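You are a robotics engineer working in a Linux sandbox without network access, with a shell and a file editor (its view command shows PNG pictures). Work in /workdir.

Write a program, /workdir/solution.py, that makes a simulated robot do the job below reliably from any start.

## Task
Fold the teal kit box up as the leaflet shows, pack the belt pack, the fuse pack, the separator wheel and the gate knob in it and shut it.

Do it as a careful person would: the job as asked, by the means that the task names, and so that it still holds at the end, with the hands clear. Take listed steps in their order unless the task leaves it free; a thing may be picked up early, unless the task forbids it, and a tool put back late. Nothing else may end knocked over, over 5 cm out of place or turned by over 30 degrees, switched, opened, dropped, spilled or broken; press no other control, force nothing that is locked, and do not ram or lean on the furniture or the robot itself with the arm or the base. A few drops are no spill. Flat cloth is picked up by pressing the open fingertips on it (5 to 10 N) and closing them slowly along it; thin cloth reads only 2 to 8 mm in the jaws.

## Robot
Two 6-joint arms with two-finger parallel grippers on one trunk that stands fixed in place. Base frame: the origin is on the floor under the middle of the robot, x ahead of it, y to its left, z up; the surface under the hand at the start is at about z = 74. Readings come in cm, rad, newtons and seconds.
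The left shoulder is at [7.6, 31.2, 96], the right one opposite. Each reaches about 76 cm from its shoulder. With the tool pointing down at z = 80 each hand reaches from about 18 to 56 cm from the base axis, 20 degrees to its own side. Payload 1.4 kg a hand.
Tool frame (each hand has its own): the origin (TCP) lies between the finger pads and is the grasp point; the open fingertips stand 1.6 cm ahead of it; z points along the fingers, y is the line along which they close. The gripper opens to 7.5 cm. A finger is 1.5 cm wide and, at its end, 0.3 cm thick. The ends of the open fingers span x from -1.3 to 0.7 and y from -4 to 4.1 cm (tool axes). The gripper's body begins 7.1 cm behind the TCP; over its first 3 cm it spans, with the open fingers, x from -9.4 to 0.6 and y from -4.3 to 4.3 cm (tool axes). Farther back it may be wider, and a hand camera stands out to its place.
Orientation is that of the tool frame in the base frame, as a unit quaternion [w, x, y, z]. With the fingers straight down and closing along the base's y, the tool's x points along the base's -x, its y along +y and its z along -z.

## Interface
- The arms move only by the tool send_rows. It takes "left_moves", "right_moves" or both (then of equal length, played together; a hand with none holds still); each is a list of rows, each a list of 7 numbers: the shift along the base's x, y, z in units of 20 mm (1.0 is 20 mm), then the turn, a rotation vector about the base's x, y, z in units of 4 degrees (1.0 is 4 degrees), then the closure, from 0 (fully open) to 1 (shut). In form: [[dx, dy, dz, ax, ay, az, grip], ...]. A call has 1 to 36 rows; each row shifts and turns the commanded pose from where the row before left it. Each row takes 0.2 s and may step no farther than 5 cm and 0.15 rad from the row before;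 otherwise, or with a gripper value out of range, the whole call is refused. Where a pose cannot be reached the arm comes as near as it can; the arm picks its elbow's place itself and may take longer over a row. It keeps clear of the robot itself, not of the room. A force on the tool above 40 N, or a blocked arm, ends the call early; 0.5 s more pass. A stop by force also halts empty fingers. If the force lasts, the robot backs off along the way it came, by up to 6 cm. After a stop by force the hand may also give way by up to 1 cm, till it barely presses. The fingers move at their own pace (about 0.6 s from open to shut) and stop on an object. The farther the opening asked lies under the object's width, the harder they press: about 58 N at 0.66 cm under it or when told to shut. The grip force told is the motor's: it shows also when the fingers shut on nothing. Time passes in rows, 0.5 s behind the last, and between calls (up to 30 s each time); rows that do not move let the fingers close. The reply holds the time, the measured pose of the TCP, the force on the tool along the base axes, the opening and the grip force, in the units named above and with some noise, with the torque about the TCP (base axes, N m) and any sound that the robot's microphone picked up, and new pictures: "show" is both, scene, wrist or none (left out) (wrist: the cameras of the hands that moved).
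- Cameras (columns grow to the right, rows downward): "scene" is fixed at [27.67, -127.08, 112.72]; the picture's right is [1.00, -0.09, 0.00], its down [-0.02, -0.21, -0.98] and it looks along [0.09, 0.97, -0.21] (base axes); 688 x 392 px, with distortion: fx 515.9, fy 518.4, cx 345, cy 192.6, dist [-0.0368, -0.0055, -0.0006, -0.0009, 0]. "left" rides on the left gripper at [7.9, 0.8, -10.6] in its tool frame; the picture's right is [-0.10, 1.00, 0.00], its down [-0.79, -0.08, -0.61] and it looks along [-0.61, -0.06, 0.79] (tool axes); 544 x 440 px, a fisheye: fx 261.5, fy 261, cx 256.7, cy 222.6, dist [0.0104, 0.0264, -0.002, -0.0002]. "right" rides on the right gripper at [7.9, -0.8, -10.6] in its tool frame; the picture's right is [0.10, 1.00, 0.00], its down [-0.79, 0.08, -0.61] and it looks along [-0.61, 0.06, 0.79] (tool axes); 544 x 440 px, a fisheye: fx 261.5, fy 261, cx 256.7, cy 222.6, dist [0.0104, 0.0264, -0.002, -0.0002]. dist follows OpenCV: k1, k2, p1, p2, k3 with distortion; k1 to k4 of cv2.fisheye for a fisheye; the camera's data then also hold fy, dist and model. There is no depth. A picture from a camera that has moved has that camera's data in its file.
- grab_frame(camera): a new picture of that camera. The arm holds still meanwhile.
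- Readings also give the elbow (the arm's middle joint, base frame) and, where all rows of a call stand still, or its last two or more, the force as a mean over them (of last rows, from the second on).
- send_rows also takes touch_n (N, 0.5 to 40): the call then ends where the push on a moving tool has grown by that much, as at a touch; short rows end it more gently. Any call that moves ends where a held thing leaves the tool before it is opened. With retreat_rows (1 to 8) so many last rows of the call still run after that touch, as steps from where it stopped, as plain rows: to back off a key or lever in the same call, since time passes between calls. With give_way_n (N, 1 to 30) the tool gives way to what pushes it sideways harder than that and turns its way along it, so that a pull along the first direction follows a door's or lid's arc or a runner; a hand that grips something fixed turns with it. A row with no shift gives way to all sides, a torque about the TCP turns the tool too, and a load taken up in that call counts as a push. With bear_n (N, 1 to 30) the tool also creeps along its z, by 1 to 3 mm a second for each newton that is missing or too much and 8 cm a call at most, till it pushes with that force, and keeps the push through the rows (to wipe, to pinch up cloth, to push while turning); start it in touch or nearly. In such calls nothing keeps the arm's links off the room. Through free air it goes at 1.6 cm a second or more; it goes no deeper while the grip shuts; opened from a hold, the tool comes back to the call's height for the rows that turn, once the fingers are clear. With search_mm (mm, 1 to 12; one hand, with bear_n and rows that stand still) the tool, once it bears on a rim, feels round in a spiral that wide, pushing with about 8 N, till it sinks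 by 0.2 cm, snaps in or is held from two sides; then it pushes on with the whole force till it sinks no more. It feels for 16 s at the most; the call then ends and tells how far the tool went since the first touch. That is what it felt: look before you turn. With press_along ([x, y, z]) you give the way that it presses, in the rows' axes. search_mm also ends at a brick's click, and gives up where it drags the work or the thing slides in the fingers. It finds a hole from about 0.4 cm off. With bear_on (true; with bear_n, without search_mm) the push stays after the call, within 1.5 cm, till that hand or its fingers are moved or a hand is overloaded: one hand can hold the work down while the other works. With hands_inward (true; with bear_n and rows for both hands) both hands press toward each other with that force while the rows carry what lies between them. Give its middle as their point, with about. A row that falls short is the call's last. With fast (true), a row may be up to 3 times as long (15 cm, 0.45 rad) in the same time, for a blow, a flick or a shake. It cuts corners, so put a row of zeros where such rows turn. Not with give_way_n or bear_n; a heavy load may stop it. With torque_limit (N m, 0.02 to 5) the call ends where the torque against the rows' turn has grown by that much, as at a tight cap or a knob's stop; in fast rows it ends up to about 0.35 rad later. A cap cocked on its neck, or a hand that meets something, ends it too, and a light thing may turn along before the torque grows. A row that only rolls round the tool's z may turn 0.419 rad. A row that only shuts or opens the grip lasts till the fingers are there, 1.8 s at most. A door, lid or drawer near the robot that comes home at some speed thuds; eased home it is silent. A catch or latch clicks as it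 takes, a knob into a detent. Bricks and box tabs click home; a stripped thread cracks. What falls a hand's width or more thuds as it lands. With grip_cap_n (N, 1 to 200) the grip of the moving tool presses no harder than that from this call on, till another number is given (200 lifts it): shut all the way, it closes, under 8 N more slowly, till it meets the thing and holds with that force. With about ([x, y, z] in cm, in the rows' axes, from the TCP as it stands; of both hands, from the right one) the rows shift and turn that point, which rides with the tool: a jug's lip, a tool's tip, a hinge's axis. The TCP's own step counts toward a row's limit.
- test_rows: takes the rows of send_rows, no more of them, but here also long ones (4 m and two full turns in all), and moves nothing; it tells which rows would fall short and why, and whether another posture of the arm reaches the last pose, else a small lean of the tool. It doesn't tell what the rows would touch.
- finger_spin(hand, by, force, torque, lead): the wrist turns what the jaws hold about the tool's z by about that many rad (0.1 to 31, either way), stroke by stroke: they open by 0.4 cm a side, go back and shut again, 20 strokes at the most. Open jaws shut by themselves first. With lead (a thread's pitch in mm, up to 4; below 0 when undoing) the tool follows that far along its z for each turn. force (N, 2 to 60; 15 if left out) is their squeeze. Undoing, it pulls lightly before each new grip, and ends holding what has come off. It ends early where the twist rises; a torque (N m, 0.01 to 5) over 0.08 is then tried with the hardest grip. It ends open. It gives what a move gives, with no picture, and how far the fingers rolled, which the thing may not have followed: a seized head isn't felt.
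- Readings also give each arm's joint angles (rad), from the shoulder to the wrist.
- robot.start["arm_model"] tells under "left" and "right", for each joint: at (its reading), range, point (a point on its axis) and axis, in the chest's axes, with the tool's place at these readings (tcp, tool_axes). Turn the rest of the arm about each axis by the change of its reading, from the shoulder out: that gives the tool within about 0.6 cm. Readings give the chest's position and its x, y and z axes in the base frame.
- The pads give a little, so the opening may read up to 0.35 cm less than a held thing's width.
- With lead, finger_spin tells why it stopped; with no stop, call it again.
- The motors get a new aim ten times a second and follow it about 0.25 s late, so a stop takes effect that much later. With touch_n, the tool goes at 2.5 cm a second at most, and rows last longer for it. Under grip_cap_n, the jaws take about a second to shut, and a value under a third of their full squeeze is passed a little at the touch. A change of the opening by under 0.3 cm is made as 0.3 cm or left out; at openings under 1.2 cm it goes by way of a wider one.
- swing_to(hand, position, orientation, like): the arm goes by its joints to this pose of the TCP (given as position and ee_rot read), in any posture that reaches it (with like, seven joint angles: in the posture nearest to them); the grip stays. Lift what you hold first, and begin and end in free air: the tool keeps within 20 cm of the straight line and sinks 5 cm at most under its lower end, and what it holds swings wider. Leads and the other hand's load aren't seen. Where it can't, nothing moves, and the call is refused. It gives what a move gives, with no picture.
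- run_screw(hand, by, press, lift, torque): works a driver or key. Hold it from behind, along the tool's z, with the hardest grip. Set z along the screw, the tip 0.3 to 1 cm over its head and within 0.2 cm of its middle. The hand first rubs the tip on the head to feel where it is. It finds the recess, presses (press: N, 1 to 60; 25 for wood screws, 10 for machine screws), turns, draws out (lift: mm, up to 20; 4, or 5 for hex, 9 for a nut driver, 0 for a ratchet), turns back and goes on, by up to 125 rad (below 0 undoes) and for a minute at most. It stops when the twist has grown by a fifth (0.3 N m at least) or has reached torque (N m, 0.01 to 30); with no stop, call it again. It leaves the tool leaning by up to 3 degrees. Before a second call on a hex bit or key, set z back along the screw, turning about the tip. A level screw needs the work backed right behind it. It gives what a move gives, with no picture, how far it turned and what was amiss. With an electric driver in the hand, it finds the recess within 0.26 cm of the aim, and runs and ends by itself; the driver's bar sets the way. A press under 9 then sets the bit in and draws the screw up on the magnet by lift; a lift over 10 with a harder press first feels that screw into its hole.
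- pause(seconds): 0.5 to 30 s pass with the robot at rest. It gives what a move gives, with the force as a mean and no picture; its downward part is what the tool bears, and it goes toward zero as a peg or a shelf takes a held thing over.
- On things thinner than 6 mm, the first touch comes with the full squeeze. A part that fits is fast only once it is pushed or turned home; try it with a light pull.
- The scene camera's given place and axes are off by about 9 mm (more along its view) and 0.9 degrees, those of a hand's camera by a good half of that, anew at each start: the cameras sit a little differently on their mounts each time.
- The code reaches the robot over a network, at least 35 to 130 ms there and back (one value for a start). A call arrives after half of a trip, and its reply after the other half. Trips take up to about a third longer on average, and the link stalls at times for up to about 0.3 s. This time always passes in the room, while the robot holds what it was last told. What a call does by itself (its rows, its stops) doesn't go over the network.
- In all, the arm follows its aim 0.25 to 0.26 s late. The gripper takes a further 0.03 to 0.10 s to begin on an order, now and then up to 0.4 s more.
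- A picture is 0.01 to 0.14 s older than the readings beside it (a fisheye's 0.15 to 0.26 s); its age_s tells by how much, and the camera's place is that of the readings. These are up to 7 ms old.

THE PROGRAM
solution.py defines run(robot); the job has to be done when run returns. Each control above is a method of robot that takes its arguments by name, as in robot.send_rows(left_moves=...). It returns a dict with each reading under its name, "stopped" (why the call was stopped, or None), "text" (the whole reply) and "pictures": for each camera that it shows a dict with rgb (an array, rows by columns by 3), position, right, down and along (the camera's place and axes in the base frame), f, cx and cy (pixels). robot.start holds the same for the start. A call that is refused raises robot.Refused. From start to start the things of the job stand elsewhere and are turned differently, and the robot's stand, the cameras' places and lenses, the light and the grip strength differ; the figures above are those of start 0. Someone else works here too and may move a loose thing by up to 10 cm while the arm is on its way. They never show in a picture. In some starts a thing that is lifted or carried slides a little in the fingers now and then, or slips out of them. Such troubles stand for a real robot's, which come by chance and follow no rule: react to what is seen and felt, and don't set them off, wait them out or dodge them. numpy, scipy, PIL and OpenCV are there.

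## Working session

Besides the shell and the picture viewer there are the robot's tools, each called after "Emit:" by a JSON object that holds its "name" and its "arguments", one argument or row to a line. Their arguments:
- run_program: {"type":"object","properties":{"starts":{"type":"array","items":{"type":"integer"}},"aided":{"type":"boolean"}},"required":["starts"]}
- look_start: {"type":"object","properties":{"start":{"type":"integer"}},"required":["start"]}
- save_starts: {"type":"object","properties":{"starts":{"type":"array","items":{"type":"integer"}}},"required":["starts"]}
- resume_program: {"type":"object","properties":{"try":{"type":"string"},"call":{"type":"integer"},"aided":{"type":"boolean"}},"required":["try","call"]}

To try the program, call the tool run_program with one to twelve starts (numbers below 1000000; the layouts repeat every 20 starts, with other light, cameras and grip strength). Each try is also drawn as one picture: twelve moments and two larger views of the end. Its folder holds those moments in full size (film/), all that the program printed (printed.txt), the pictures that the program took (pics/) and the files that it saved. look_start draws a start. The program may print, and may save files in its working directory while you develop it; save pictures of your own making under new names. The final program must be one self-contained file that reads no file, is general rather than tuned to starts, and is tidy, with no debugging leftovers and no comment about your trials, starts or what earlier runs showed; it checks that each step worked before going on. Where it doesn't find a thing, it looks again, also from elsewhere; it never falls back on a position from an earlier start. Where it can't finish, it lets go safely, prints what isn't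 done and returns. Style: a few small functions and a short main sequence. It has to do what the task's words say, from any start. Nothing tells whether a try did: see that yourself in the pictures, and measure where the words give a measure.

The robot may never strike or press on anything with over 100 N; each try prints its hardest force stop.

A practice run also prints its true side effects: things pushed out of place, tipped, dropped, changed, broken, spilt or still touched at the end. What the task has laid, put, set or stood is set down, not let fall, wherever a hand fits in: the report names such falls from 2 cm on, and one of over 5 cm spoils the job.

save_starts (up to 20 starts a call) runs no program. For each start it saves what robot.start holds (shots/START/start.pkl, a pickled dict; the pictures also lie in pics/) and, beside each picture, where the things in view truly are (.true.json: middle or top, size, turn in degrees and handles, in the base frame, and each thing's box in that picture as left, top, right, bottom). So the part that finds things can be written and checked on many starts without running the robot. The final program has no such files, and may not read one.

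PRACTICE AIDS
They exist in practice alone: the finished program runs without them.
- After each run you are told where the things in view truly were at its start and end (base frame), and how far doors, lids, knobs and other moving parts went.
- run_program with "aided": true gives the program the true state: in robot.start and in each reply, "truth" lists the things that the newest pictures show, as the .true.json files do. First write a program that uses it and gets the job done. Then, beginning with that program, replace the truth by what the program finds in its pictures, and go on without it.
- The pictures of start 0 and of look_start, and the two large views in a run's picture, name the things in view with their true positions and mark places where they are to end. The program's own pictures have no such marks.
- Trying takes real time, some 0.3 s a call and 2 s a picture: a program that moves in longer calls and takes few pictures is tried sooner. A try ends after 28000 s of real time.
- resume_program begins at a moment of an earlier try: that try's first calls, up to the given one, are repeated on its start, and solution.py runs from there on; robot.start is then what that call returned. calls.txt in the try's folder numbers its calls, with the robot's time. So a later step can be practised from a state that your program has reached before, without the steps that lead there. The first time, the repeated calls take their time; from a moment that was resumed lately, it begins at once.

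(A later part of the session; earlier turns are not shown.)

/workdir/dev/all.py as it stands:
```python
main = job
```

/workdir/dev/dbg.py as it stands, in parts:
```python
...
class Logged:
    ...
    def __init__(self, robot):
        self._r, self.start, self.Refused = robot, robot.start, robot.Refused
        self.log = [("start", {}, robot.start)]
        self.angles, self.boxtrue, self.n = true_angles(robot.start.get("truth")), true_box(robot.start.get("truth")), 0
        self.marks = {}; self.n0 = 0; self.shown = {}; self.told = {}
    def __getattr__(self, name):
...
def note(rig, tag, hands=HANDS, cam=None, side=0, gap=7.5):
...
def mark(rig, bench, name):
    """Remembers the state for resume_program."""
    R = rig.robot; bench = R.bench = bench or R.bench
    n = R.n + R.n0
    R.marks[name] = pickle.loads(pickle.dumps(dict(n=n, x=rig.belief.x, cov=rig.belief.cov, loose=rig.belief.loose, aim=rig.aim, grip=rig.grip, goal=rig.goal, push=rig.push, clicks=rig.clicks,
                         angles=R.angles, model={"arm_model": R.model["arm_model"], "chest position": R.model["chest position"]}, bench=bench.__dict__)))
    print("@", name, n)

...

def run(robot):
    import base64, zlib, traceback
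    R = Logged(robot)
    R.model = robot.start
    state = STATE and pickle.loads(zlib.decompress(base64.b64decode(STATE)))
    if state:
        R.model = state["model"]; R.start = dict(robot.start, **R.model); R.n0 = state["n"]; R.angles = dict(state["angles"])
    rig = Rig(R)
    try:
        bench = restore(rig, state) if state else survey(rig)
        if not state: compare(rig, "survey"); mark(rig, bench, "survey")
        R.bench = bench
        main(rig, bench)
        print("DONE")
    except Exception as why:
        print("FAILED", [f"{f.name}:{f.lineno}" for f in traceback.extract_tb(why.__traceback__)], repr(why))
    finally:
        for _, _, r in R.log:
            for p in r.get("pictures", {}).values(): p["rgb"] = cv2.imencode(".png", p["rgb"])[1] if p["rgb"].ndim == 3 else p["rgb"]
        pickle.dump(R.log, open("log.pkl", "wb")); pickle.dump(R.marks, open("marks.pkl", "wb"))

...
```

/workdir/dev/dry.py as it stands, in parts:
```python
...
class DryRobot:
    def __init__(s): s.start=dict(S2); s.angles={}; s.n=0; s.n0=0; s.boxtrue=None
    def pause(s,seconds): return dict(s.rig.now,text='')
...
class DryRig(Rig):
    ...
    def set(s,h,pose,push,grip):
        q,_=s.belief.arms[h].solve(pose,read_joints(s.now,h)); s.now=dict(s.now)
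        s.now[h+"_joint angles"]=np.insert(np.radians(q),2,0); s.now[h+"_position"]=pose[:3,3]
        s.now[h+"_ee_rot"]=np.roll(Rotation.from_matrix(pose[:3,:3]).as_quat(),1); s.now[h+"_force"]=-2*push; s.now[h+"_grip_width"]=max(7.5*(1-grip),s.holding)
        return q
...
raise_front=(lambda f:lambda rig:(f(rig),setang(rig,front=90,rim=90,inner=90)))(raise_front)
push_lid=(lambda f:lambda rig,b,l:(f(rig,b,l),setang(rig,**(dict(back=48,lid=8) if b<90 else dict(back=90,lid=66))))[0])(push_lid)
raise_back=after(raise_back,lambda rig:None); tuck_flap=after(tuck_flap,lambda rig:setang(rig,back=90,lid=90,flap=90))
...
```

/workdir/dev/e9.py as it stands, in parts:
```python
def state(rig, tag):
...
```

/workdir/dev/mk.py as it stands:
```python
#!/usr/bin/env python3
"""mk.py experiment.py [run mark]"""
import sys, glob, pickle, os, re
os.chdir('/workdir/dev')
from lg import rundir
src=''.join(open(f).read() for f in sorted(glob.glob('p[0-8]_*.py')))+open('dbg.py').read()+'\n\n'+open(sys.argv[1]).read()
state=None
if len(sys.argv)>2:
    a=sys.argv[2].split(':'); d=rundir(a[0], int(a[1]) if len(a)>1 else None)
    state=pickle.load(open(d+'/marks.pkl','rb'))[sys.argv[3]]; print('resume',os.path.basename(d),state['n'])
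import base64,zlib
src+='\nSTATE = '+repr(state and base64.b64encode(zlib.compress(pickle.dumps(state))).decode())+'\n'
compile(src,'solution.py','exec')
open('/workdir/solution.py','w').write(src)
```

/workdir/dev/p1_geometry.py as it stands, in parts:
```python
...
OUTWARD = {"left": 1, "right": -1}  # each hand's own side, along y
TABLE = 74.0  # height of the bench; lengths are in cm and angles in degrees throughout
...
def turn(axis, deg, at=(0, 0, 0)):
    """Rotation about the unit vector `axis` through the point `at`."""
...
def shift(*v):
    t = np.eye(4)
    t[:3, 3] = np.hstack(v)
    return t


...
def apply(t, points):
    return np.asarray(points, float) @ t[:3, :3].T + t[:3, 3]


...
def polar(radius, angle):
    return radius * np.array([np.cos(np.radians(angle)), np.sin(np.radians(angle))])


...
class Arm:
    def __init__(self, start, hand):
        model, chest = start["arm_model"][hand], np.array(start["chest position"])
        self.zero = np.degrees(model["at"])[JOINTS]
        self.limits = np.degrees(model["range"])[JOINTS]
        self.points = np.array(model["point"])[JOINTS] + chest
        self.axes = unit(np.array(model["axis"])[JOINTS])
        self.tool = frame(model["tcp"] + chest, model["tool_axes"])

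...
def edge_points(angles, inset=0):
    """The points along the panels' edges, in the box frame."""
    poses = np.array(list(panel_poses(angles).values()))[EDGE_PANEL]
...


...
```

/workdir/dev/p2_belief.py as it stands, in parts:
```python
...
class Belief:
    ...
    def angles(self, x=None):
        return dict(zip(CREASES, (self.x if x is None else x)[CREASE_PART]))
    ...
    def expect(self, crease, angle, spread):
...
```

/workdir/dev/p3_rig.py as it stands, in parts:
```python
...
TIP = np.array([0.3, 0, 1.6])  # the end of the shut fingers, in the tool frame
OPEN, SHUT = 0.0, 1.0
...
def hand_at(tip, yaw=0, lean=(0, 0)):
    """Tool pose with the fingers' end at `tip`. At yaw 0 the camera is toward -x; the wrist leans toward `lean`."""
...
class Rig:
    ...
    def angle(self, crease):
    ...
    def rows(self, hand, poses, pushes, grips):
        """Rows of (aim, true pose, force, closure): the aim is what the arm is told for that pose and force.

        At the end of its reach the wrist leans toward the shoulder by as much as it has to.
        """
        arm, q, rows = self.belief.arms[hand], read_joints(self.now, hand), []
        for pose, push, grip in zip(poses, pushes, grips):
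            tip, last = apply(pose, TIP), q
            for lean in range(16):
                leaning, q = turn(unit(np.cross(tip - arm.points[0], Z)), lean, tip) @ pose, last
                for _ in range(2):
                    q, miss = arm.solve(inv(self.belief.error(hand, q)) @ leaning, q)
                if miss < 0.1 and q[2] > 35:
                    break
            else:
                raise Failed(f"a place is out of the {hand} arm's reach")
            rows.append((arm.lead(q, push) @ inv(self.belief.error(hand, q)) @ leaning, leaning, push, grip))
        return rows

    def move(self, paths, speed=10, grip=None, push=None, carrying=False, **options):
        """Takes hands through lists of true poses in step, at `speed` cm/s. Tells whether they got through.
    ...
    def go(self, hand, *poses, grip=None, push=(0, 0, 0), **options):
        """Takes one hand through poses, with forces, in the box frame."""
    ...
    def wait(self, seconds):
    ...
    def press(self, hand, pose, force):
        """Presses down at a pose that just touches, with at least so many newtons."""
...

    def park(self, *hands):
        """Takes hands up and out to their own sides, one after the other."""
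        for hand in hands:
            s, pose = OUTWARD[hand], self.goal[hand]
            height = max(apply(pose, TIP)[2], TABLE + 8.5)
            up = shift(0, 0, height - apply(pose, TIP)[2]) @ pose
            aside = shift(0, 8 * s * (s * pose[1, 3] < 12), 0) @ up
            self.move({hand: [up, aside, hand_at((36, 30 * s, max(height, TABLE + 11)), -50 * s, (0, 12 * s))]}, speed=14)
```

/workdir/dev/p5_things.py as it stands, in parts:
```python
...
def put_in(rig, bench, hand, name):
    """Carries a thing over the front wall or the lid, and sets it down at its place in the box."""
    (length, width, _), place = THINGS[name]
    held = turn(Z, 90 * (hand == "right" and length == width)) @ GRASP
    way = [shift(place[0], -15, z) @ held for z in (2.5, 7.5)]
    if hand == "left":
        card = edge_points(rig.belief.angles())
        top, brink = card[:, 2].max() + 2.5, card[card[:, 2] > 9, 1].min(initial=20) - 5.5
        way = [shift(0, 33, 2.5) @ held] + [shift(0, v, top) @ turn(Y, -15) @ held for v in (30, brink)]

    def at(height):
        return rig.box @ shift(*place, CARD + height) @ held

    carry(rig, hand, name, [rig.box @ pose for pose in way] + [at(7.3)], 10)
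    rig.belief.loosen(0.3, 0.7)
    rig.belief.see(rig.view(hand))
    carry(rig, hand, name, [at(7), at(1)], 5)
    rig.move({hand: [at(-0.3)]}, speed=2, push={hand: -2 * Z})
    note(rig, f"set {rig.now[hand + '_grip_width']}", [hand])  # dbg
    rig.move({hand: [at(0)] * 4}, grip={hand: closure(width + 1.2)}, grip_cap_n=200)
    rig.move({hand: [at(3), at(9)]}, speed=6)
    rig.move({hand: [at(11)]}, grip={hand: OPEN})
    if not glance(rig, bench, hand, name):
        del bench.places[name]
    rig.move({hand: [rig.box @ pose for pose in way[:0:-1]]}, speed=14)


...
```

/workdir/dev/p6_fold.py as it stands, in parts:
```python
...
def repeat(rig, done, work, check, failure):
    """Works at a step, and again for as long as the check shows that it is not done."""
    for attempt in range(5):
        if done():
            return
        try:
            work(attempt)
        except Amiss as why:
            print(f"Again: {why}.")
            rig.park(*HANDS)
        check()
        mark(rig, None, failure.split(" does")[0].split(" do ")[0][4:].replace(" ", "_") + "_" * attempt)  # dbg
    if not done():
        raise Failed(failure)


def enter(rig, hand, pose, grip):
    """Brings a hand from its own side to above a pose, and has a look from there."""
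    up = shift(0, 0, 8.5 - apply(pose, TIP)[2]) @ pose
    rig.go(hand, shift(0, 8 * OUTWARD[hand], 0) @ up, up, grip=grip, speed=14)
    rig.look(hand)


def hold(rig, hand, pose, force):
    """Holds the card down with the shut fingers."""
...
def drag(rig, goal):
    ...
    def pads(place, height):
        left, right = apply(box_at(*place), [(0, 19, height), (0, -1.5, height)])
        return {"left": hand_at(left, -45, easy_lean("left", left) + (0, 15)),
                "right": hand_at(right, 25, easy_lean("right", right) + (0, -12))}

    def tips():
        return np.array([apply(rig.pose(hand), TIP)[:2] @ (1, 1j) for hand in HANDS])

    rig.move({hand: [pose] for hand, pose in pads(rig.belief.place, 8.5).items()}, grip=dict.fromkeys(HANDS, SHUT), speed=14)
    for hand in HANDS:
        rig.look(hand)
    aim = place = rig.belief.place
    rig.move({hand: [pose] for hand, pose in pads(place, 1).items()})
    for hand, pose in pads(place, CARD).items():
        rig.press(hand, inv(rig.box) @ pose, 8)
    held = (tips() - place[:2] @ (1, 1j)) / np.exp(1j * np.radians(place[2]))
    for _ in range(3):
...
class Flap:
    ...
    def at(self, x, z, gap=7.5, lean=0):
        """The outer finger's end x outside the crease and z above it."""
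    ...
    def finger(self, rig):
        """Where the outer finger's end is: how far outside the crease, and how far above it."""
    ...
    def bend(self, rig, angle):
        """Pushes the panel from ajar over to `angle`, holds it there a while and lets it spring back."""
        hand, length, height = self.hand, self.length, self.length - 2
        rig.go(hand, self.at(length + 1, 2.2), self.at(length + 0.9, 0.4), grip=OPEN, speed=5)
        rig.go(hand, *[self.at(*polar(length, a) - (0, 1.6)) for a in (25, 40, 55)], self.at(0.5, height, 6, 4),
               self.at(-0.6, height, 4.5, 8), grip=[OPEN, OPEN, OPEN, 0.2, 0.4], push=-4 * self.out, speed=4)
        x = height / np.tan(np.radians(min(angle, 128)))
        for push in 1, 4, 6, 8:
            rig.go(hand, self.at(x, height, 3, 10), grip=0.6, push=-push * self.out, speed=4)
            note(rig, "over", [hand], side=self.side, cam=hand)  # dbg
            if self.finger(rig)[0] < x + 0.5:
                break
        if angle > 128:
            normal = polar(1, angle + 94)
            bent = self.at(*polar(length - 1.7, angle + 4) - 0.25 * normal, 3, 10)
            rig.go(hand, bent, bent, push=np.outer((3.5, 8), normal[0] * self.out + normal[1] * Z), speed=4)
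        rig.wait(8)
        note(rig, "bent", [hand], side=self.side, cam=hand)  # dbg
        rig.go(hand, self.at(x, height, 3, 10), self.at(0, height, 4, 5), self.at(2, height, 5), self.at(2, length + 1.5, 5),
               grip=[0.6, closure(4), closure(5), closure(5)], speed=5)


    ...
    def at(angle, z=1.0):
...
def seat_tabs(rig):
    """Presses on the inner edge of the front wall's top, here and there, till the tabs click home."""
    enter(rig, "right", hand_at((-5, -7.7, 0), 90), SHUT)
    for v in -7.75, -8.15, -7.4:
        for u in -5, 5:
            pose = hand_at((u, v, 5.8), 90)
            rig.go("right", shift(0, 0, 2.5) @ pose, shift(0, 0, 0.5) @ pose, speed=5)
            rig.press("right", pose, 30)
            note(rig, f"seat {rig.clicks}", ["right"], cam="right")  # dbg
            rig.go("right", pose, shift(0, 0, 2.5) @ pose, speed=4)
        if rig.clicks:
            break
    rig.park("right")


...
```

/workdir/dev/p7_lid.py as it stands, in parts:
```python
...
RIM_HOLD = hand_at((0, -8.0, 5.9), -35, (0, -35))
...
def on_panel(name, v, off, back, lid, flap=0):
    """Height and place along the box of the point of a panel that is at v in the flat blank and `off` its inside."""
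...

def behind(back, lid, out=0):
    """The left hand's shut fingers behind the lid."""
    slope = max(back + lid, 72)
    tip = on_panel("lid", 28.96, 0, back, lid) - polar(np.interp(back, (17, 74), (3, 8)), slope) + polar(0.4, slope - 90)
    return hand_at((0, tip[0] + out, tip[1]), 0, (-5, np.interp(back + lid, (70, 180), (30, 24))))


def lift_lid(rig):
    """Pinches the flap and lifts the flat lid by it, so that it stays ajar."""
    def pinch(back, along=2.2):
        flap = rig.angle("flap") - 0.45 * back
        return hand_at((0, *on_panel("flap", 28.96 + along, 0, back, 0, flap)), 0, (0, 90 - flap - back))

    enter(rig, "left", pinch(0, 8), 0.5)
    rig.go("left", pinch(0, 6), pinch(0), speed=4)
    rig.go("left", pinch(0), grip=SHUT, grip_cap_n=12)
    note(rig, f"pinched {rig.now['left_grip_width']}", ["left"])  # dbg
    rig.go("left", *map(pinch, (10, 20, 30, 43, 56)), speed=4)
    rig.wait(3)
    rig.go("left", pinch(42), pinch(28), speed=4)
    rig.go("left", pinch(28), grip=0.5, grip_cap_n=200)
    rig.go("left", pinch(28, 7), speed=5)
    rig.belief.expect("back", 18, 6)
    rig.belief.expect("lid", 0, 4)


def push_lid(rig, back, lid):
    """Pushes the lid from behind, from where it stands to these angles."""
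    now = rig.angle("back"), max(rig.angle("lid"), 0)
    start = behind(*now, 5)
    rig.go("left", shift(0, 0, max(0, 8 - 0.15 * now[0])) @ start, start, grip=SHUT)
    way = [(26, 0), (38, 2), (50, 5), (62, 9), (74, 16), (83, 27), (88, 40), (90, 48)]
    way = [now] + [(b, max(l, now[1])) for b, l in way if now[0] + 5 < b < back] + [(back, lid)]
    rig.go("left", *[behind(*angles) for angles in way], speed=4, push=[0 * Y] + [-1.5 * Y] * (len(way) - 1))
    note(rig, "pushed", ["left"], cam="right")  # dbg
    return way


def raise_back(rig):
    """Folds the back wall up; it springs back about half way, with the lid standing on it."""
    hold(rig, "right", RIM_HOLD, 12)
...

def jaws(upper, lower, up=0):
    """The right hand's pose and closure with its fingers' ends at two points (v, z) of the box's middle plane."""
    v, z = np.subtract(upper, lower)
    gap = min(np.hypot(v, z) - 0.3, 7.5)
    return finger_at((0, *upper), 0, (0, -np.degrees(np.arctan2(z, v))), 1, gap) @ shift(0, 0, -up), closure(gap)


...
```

View /tmp/a.png

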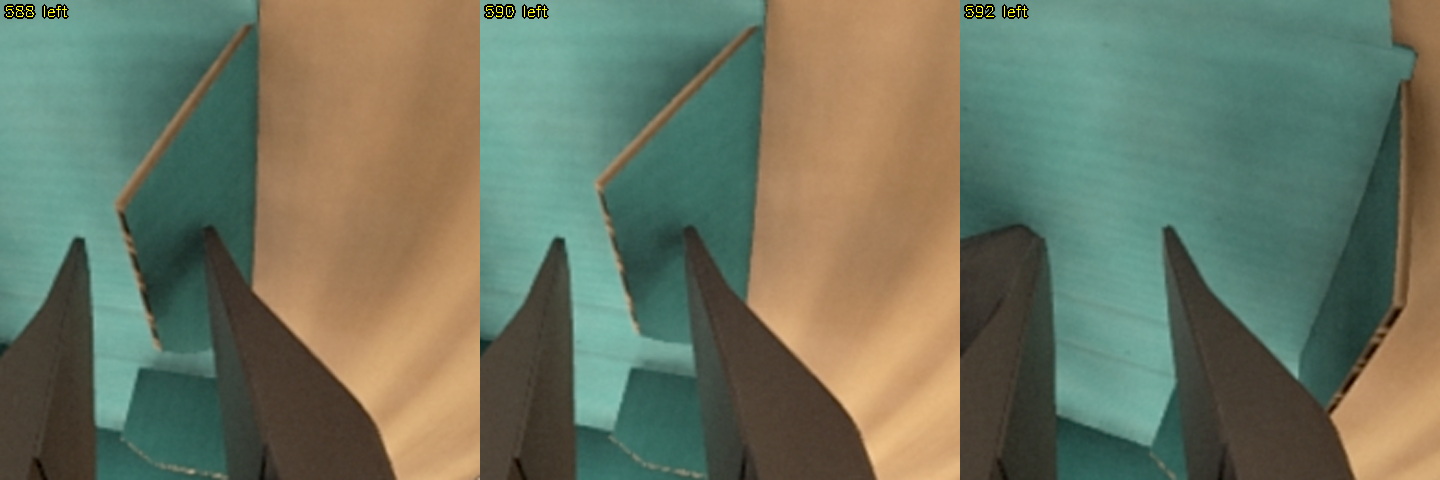

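```bash
cd /workdir/dev; python3 - <<'E'
s=open('p6_fold.py').read()
old=s[s.index("        rig.go(hand, self.at(length + 1, 2.2), self.at(length + 0.9, 0.4)"):s.index("        rig.wait(8)")]
new='''        rig.go(hand, self.at(length + 1, 2.2), self.at(length + 0.9, 0.1), grip=OPEN, push=[0 * Z, -2 * Z], speed=5)
        rig.go(hand, *[self.at(*polar(length, a) - (0, 1.1)) for a in (17, 30, 45, 60, 70)], self.at(0.8, height, 6, 4),
               self.at(0, height, 4.5, 8), grip=[OPEN] * 5 + [0.2, 0.4], push=-4 * self.out, speed=4)
        x = height / np.tan(np.radians(min(angle, 115)))
        for push in 2, 4, 6, 8:
            rig.go(hand, self.at(x, height, 3, 10), grip=0.6, push=-push * self.out, speed=4)
            note(rig, "over", [hand], side=self.side, cam=hand)  # dbg
            if self.finger(rig)[0] < x + 0.5:
                break
        if angle > 135:  # from here on the finger has to push down, or it would slide off the edge
            rig.go(hand, *[self.at(*polar(length - 1.7, a), 3, 10) for a in (135, angle, angle)], speed=4,
                   push=[-share * push * self.out - down * Z for share, down in ((0.55, 3), (0.3, 4), (0.3, 7))])
'''
s=s.replace(old,new)
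s=s.replace('''    up = shift(0, 0, 8.5 - apply(pose, TIP)[2]) @ pose
''','''    up = shift(0, 0, rig.headroom(hand) - apply(pose, TIP)[2]) @ pose
''')
s=s.replace("pads(rig.belief.place, 8.5).items()",'pads(rig.belief.place, rig.headroom("left")).items()')
s=s.replace("    for attempt in range(5):\n        if done():","    if failure in rig.robot.skip: return  # dbg\n    for attempt in range(6):\n        if done():\n            rig.robot.skip.add(failure)  # dbg")
s=s.replace('rig.press("right", pose, 30)','rig.press("right", pose, 28 if v < -8 else 20)')
open('p6_fold.py','w').write(s)

s=open('p3_rig.py').read()
s=s.replace("for lean in range(16):","for lean in range(30):")
old=s[s.index("    def park("):]
new='''    def headroom(self, hand):
        """The height at which a hand passes over the card. The lid is on the left hand's side."""
        return max(8.5, (edge_points(self.belief.angles())[:, 2].max() + 2.5) * (hand == "left"))

    def park(self, *hands):
        """Takes hands up and out to their own sides, one after the other."""
        for hand in hands:
            s, pose = OUTWARD[hand], self.goal[hand]
            _, y, z = apply(pose, TIP)
            height = max(z, TABLE + (self.headroom(hand) if s * y < 24 else 8.5))
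            up = shift(0, 0, height - z) @ pose
            rests = [hand_at((36, 30 * s, z), -50 * s, (0, 12 * s)) for z in (max(height, TABLE + 11), TABLE + 11)]
            self.move({hand: [up, shift(0, 8 * s * (s * y < 12), 0) @ up, *rests]}, speed=14)
'''
s=s.replace(old,new)
open('p3_rig.py','w').write(s)

s=open('p5_things.py').read()
s=s.replace('''        top, brink = card[:, 2].max() + 2.5, card[card[:, 2] > 9, 1].min(initial=20) - 5.5
        way = [shift(0, 33, 2.5) @ held] + [shift(0, v, top) @ turn(Y, -15) @ held for v in (30, brink)]''','''        brink = card[card[:, 2] > 9, 1].min(initial=20) - 5.5
        way = [shift(0, 33, 2.5) @ held] + [shift(0, v, rig.headroom(hand)) @ turn(Y, -15) @ held for v in (30, brink)]''')
open('p5_things.py','w').write(s)

s=open('p7_lid.py').read()
old=s[s.index("def behind("):s.index("def jaws(")]
new='''def behind(back, lid, out=0):
    """The left hand's shut fingers behind the lid: a wedge under its end while it is low, then farther down on it."""
    lean = np.interp(back + lid, (15, 65, 180), (58, 32, 24))
    slope = max(back + lid, 107 - lean)
    v, z = on_panel("lid", 28.96, 0, back, lid) - polar(np.interp(back + lid, (75, 120), (3.5, 8)), slope) + polar(0.4, slope - 90)
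    return hand_at((0, v + out, max(z, 1.5)), 0, (-5, lean))


def lift_lid(rig):
    """Pinches the flap and lifts the flat lid by it, so that it stays ajar."""
    def pinch(back, along=2.2):
        lid, flap = max(rig.angle("lid") - back, 0), rig.angle("flap") - 0.45 * back
        return hand_at((0, *on_panel("flap", 28.96 + along, 0, back, lid, flap)), 0, (0, 90 - flap - lid - back))

    enter(rig, "left", pinch(0, 8), 0.5)
    rig.go("left", pinch(0, 6), pinch(0), speed=4)
    rig.go("left", pinch(0), grip=SHUT, grip_cap_n=12)
    note(rig, f"pinched {rig.now['left_grip_width']}", ["left"])  # dbg
    rig.go("left", *map(pinch, (10, 20, 30, 40, 50, 62)), speed=4)
    rig.wait(5)
    rig.go("left", pinch(46), pinch(30), speed=4)
    rig.go("left", pinch(30), grip=0.5, grip_cap_n=200)
    rig.go("left", pinch(30, 7), speed=5)
    rig.belief.expect("back", 22, 6)
    rig.belief.expect("lid", 0, 4)


def push_lid(rig, back, lid):
    """Pushes the lid from behind, from where it stands to these angles."""
    now = rig.angle("back"), max(rig.angle("lid"), 0)
    start = behind(*now, 5)
    rig.go("left", shift(0, 0, max(0, 10 - apply(start, TIP)[2])) @ start, start, grip=SHUT)
    way = np.linspace(now, (back, max(lid, now[1])), 9)
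    rig.go("left", *[behind(*angles) for angles in way], speed=4, push=[0 * Y] + [-1.5 * Y] * 8)
    note(rig, "pushed", ["left"], cam="right")  # dbg


def raise_back(rig):
    """Folds the back wall up; it springs back about half way, with the lid standing on it."""
    hold(rig, "right", RIM_HOLD, 12)
    if rig.angle("back") < 12:
        lift_lid(rig)
    else:
        push_lid(rig, 88, 40)
        rig.wait(5)
        rig.go("left", behind(75, 32), behind(62, 26), behind(45, 18, 2), behind(45, 18, 9), speed=6)
    rig.park("left", "right")


'''
s=s.replace(old,new)
open('p7_lid.py','w').write(s)
s=open('dbg.py').read()
s=s.replace("self.told = {}","self.told = {}; self.skip = set()")
s=s.replace("angles=R.angles, model","skip=R.skip, angles=R.angles, model")
s=s.replace('''R.angles = dict(state["angles"])''','''R.angles = dict(state["angles"]); R.skip = state.get("skip", set())''')
open('dbg.py','w').write(s)
s=open('dry.py').read()
s=s.replace("s.boxtrue=None","s.boxtrue=None; s.skip=set()")
s=s.replace("dict(back=48,lid=8) if b<90 else dict(back=90,lid=66))))[0]","dict(back=42,lid=20) if b<90 else dict(back=90,lid=66))))[0]")
open('dry.py','w').write(s)
E
./dry.py 7 | grep -v "slid" | cut -c1-150
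```

```text
start 7
  near wing fold_flap:182>park:167 rows 18 {'apart': (2.2, 0, 'aim', 90, 82)}
  raise_back raise_back:54>hold:33 rows 1 {'card': (0.7, 0, 'right', 'front')}
  raise_back raise_back:56>lift_lid:31 rows 1 {'card': (-0.3, 0, 'left', 'flap')}
  raise_back raise_back:56>lift_lid:33 rows 31 {'lim': (0, 30, 'left', 3)}
  raise_back raise_back:56>lift_lid:35 rows 16 {'lim': (3, 0, 'left', 3)}
  raise_back raise_back:61>park:167 rows 19 {'card': (0.5, 0, 'right', 'front')}
  raise_back raise_back:60 rows 22 {'card': (-0.9, 4, 'left', 'flap')}
  tuck_flap tuck_flap:79>hold:33 rows 1 {'card': (0.7, 0, 'right', 'front')}
  tuck_flap tuck_flap:80>push_lid:48 rows 34 {'card': (-1.1, 22, 'left', 'flap')}
  tuck_flap tuck_flap:106>park:167 rows 11 {'card': (0.9, 0, 'right', 'lid')}
  calls 390
```

```bash
cd /workdir/dev; sed -i 's/self.limits = np.degrees(model\["range"\])\[JOINTS\]/self.limits = np.degrees(model["range"])[JOINTS] + (2, -2)/' p1_geometry.py
python3 - <<'E'
s=open('dbg.py').read()
s=s.replace('''def run(robot):
    import base64, zlib, traceback
''','''_print, _out = print, open("out.txt", "w")
def print(*a, **k):
    _print(*a, **k, file=_out, flush=True) if "Logged" in globals() and QUIET else _print(*a, **k)
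    if QUIET and str(a[0]).startswith(("Again", "FAILED", "DONE")): _print(*a, **k)
QUIET = False

def run(robot):
    import base64, zlib, traceback
    global QUIET; QUIET = True
''')
s=s.replace('_print, _out = print, open("out.txt", "w")','_print = print')
s=s.replace('global QUIET; QUIET = True','global QUIET, _out; QUIET = True; _out = open("out.txt", "w")')
s=s.replace('''if "Logged" in globals() and QUIET else''','''if QUIET else''')
open('dbg.py','w').write(s)
E
cat > pr.sh <<'E'
#!/bin/bash
# pr.sh run start [first last]
f=$(ls -d /workdir/runs/$(printf %03d $1)_start$2 /workdir/runs/$(printf %03d $1)_*start$2 2>/dev/null| head -1)/out.txt
awk -v a=${3:-0} -v b=${4:-99999} '{n=($1=="!")?$2:(($1=="@")?$3:$1); if(n+0>0)k=n+0; if(k>=a&&k<=b)print}' $f | cut -c1-${W:-150}
E
./mk.py all.py
```

```text
(no output)
```

Emit:
{"name": "run_program", "arguments": {
  "starts": [2,12,8],
  "aided": true
}}

```text
start 2: the program ran to its end; ended at 624 s after 329 calls; force stops 10, the hardest at 54 N; side effects: none; picture: runs/059_start2/film.png
truly, at the start (base frame, cm): teal kit box middle [35.8, -1.5, 74.1], turned -3.0 degrees; belt pack middle [41.7, 39.2, 74.9], turned 58.0 degrees; teal kit box inside top [35.8, -1.3, 74.3], turned -3.0 degrees; fuse pack middle [33.6, 51.9, 74.8], turned 39.0 degrees; separator wheel middle [38.2, -34.1, 74.9], turned 90.0 degrees; gate knob middle [55.0, -11.4, 75.0], turned -49.0 degrees; teal kit box lid middle [37.1, 19.8, 74.1], turned to 0.0 degrees (shut 90.0, open 0.0); teal kit box lid flap middle [37.7, 29.7, 74.1], turned to 0.0 degrees (shut 90.0, open 0.0); teal kit box right lid wing middle [48.4, 19.4, 74.1], turned to 0.0 degrees (shut 90.0, open 0.0); teal kit box left lid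 wing middle [25.8, 20.8, 74.1], turned to 0.0 degrees (shut 90.0, open 0.0); teal kit box back wall middle [36.5, 9.4, 74.1], turned to -0.0 degrees (shut 90.0, open 0.0); teal kit box left front ear middle [22.8, -11.5, 74.1], turned to -0.0 degrees (shut 90.0, open 0.0); teal kit box left side middle [23.4, -0.8, 74.1], turned to 0.0 degrees (shut 90.0, open 0.0); teal kit box right back ear middle [48.8, 8.5, 74.1], turned to 0.0 degrees (shut 90.0, open 0.0); teal kit box left back ear middle [24.1, 10.0, 74.1], turned to 0.0 degrees (shut 90.0, open 0.0); teal kit box front wall middle [35.2, -12.4, 74.1], turned to -0.0 degrees (shut 90.0, open 0.0)
truly, at the end (base frame, cm): teal kit box middle [39.9, -12.8, 74.2], turned 2.0 degrees; belt pack middle [41.7, 39.2, 74.9], turned 58.0 degrees; teal kit box inside top [39.9, -12.7, 74.4], turned 2.0 degrees; fuse pack middle [37.2, 51.8, 74.8], turned 38.0 degrees; separator wheel middle [38.3, -36.0, 74.9], turned 85.0 degrees; gate knob middle [52.2, -36.9, 75.0], turned -78.0 degrees; teal kit box inner wall middle [40.5, -29.9, 74.2], turned to 0.6 degrees (shut 90.0, open 0.0); teal kit box wall top middle [40.4, -26.8, 74.2], turned to 0.5 degrees (shut 90.0, open 0.0); teal kit box front wall middle [40.3, -23.7, 74.2], turned to -1.2 degrees (shut 90.0, open 0.0); teal kit box left front ear middle [28.6, -23.5, 76.7], turned to -30.8 degrees (shut 90.0, open 0.0); teal kit box lid flap middle [38.9, 18.4, 74.2], turned to 0.3 degrees (shut 90.0, open 0.0); teal kit box right front ear middle [51.4, -22.7, 77.1], turned to -32.6 degrees (shut 90.0, open 0.0); teal kit box left side middle [29.8, -13.1, 76.9], turned to 78.8 degrees (shut 90.0, open 0.0); teal kit box right side middle [49.5, -12.5,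 77.0], turned to 92.0 degrees (shut 90.0, open 0.0); teal kit box lid middle [39.3, 8.5, 74.1], turned to 0.1 degrees (shut 90.0, open 0.0); teal kit box left lid wing middle [27.9, 8.5, 74.2], turned to 0.3 degrees (shut 90.0, open 0.0)
truly, parts that move: teal kit box lid turns from 90 (shut) to 0 (open) degrees: 0 at the start, -0.1 to 0.1 on the way, 0.1 at the end; teal kit box lid flap turns from 90 (shut) to 0 (open) degrees: 0 at the start, 0 to 0.4 on the way, 0.3 at the end; teal kit box right lid wing turns from 90 (shut) to 0 (open) degrees: 0 at the start, 0 to 0.5 on the way, 0.5 at the end; teal kit box left lid wing turns from 90 (shut) to 0 (open) degrees: 0 at the start, 0 to 0.4 on the way, 0.3 at the end; teal kit box back wall turns from 90 (shut) to 0 (open) degrees: -0 at the start, -0.1 to 0.3 on the way, 0.2 at the end; teal kit box left front ear turns from 90 (shut) to 0 (open) degrees: -0 at the start, -61.3 to -0 on the way, -30.8 at the end; teal kit box left side turns from 90 (shut) to 0 (open) degrees: 0 at the start, 0 to 155.7 on the way, 78.8 at the end; teal kit box right back ear turns from 90 (shut) to 0 (open) degrees: 0 at the start, -61.4 to 0.2 on the way, -32.7 at the end
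FAILED ['run:1533', 'job:1419', 'fold_up:1410', 'fold:1284', 'repeat:981'] Failed('the near back ear does not stay folded')

start 12: the program ran to its end; ended at 2329 s after 1451 calls; force stops 1, the hardest at 42 N; side effects: none; picture: runs/059_start12/film.png
truly, at the start (base frame, cm): teal kit box middle [45.2, -8.7, 74.1], turned -13.0 degrees; belt pack middle [60.1, 34.1, 74.9], turned 98.0 degrees; teal kit box inside top [45.2, -8.5, 74.3], turned -13.0 degrees; fuse pack middle [40.5, 32.1, 74.8], turned 124.0 degrees; separator wheel middle [51.0, -43.0, 74.9], turned -112.0 degrees; gate knob middle [56.8, -30.3, 75.0], turned -96.0 degrees; teal kit box left back ear middle [35.6, 4.6, 74.1], turned to 0.0 degrees (shut 90.0, open 0.0); teal kit box left front ear middle [30.7, -16.3, 74.1], turned to -0.0 degrees (shut 90.0, open 0.0); teal kit box left side middle [33.1, -5.8, 74.1], turned to 0.0 degrees (shut 90.0, open 0.0); teal kit box left lid wing middle [39.2, 15.0, 74.1], turned to 0.0 degrees (shut 90.0, open 0.0); teal kit box front wall middle [42.7, -19.3, 74.1], turned to -0.0 degrees (shut 90.0, open 0.0); teal kit box wall top middle [42.0, -22.3, 74.1], turned to -0.0 degrees (shut 90.0, open 0.0); teal kit box inner wall middle [41.3, -25.3, 74.1], turned to -0.0 degrees (shut 90.0, open 0.0); teal kit box back wall middle [47.7, 1.9, 74.1], turned to -0.0 degrees (shut 90.0, open 0.0); teal kit box lid middle [50.1, 12.1, 74.1], turned to 0.0 degrees (shut 90.0, open 0.0); teal kit box right front ear middle [54.8, -22.0, 74.1], turned to -0.0 degrees (shut 90.0, open 0.0)
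truly, at the end (base frame, cm): teal kit box wall top middle [39.2, -12.3, 79.7], turned to 88.8 degrees (shut 90.0, open 0.0); teal kit box front wall middle [39.3, -12.6, 76.9], turned to 89.4 degrees (shut 90.0, open 0.0); teal kit box inner wall middle [39.2, -11.9, 77.0], turned to 90.4 degrees (shut 90.0, open 0.0); teal kit box lid flap middle [39.2, -11.4, 77.7], turned to 88.5 degrees (shut 90.0, open 0.0); teal kit box left front ear middle [26.9, -13.7, 76.9], turned to -68.1 degrees (shut 90.0, open 0.0); teal kit box lid middle [39.0, -3.7, 79.8], turned to 91.1 degrees (shut 90.0, open 0.0); teal kit box left lid wing middle [30.1, -4.3, 77.7], turned to 97.4 degrees (shut 90.0, open 0.0); teal kit box left side middle [29.4, -4.7, 76.9], turned to 89.4 degrees (shut 90.0, open 0.0); teal kit box back wall middle [38.8, 3.8, 76.9], turned to 87.7 degrees (shut 90.0, open 0.0); teal kit box left back ear middle [32.1, 3.2, 76.9], turned to 89.5 degrees (shut 90.0, open 0.0); teal kit box right side middle [48.6, -4.2, 76.9], turned to 91.2 degrees (shut 90.0, open 0.0)
truly, parts that move: teal kit box left back ear turns from 90 (shut) to 0 (open) degrees: 0 at the start, -69.4 to 172 on the way, 89.5 at the end; teal kit box left front ear turns from 90 (shut) to 0 (open) degrees: -0 at the start, -69.4 to 3.5 on the way, -68.1 at the end; teal kit box left side turns from 90 (shut) to 0 (open) degrees: 0 at the start, 0 to 158.2 on the way, 89.4 at the end; teal kit box left lid wing turns from 90 (shut) to 0 (open) degrees: 0 at the start, 0 to 164.6 on the way, 97.4 at the end; teal kit box front wall turns from 90 (shut) to 0 (open) degrees: -0 at the start, -0 to 90 on the way, 89.4 at the end; teal kit box wall top turns from 90 (shut) to 0 (open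) degrees: -0 at the start, -0.2 to 96.2 on the way, 88.8 at the end; teal kit box inner wall turns from 90 (shut) to 0 (open) degrees: -0 at the start, -0 to 110 on the way, 90.4 at the end; teal kit box back wall turns from 90 (shut) to 0 (open) degrees: -0 at the start, -1 to 90.5 on the way, 87.7 at the end
Again: the finger slipped off the card's edge.
Again: the finger slipped off the card's edge.
Again: the box is not as expected.
Again: the fuse pack has been moved.
Again: the gate knob has been moved.
Again: the box is not as expected.
Again: the box is not as expected.
Again: the box is not as expected.
Again: the box is not as expected.
Again: the box is not as expected.
FAILED ['run:1533', 'job:1423', 'work_lid:1399', 'repeat:981'] Failed('the lid does not stay shut')

start 8: the program ran to its end; ended at 2135 s after 1274 calls; force stops 4, the hardest at 52 N; side effects: none; picture: runs/059_start8/film.png
truly, at the start (base frame, cm): teal kit box middle [38.4, -5.7, 74.1], turned -29.0 degrees; belt pack middle [60.4, 36.0, 74.9], turned -36.0 degrees; teal kit box inside top [38.5, -5.5, 74.3], turned -29.0 degrees; fuse pack middle [26.3, 33.5, 74.8], turned -52.0 degrees; separator wheel middle [54.7, -33.8, 74.9], turned -30.0 degrees; gate knob middle [33.2, -31.9, 75.0], turned 153.0 degrees; teal kit box left back ear middle [32.7, 9.7, 74.1], turned to 0.0 degrees (shut 90.0, open 0.0); teal kit box front wall middle [33.2, -15.3, 74.1], turned to -0.0 degrees (shut 90.0, open 0.0); teal kit box wall top middle [31.7, -18.0, 74.1], turned to -0.0 degrees (shut 90.0, open 0.0); teal kit box inner wall middle [30.2, -20.7, 74.1], turned to -0.0 degrees (shut 90.0, open 0.0); teal kit box left side middle [27.5, 0.3, 74.1],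 turned to 0.0 degrees (shut 90.0, open 0.0); teal kit box left lid wing middle [38.9, 18.8, 74.1], turned to 0.0 degrees (shut 90.0, open 0.0); teal kit box left front ear middle [22.4, -9.2, 74.1], turned to -0.0 degrees (shut 90.0, open 0.0); teal kit box back wall middle [43.6, 3.9, 74.1], turned to -0.0 degrees (shut 90.0, open 0.0); teal kit box lid middle [48.6, 13.0, 74.1], turned to 0.0 degrees (shut 90.0, open 0.0); teal kit box right front ear middle [44.1, -21.1, 74.1], turned to -0.0 degrees (shut 90.0, open 0.0)
truly, at the end (base frame, cm): teal kit box middle [37.9, -6.0, 74.1], turned 1.0 degrees; teal kit box wall top middle [38.0, -13.9, 79.6], turned to 92.0 degrees (shut 90.0, open 0.0); teal kit box front wall middle [38.0, -14.2, 76.9], turned to 89.5 degrees (shut 90.0, open 0.0); teal kit box inner wall middle [38.0, -13.5, 76.9], turned to 87.3 degrees (shut 90.0, open 0.0); teal kit box lid flap middle [38.0, -13.1, 77.1], turned to 86.8 degrees (shut 90.0, open 0.0); teal kit box lid middle [37.9, -5.3, 79.5], turned to 93.0 degrees (shut 90.0, open 0.0); teal kit box left side middle [28.3, -6.2, 76.9], turned to 91.2 degrees (shut 90.0, open 0.0); teal kit box left lid wing middle [28.9, -5.8, 77.4], turned to 94.7 degrees (shut 90.0, open 0.0); teal kit box right side middle [47.5, -5.9, 76.9], turned to 91.2 degrees (shut 90.0, open 0.0); teal kit box back wall middle [37.8, 2.2, 76.9], turned to 87.8 degrees (shut 90.0, open 0.0); teal kit box left back ear middle [31.1, 1.7, 76.8], turned to 89.5 degrees (shut 90.0, open 0.0); leaflet middle [77.0, -14.5, 87.3], turned -91.0 degrees
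truly, parts that move: teal kit box left back ear turns from 90 (shut) to 0 (open) degrees: 0 at the start, -66.6 to 172 on the way, 89.5 at the end; teal kit box front wall turns from 90 (shut) to 0 (open) degrees: -0 at the start, -1.1 to 90 on the way, 89.5 at the end; teal kit box wall top turns from 90 (shut) to 0 (open) degrees: -0 at the start, -0.1 to 97.1 on the way, 92 at the end; teal kit box inner wall turns from 90 (shut) to 0 (open) degrees: -0 at the start, -0.9 to 110 on the way, 87.3 at the end; teal kit box left side turns from 90 (shut) to 0 (open) degrees: 0 at the start, 0 to 157.4 on the way, 91.2 at the end; teal kit box left lid wing turns from 90 (shut) to 0 (open) degrees: 0 at the start, 0 to 160 on the way, 94.7 at the end; teal kit box left front ear turns from 90 (shut) to 0 (open) degrees: -0 at the start, -66.6 to 172 on the way, 89.6 at the end; teal kit box back wall turns from 90 (shut) to 0 (open) degrees: -0 at the start, -1.2 to 90.5 on the way, 87.8 at the end
Again: the finger slipped off the card's edge.
Again: the finger slipped off the card's edge.
Again: the box is not as expected.
Again: the box is not as expected.
Again: the box is not as expected.
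Again: there is nothing under the fingers.
FAILED ['run:1533', 'job:1423', 'work_lid:1399', 'repeat:981'] Failed('the lid does not stay shut')
```

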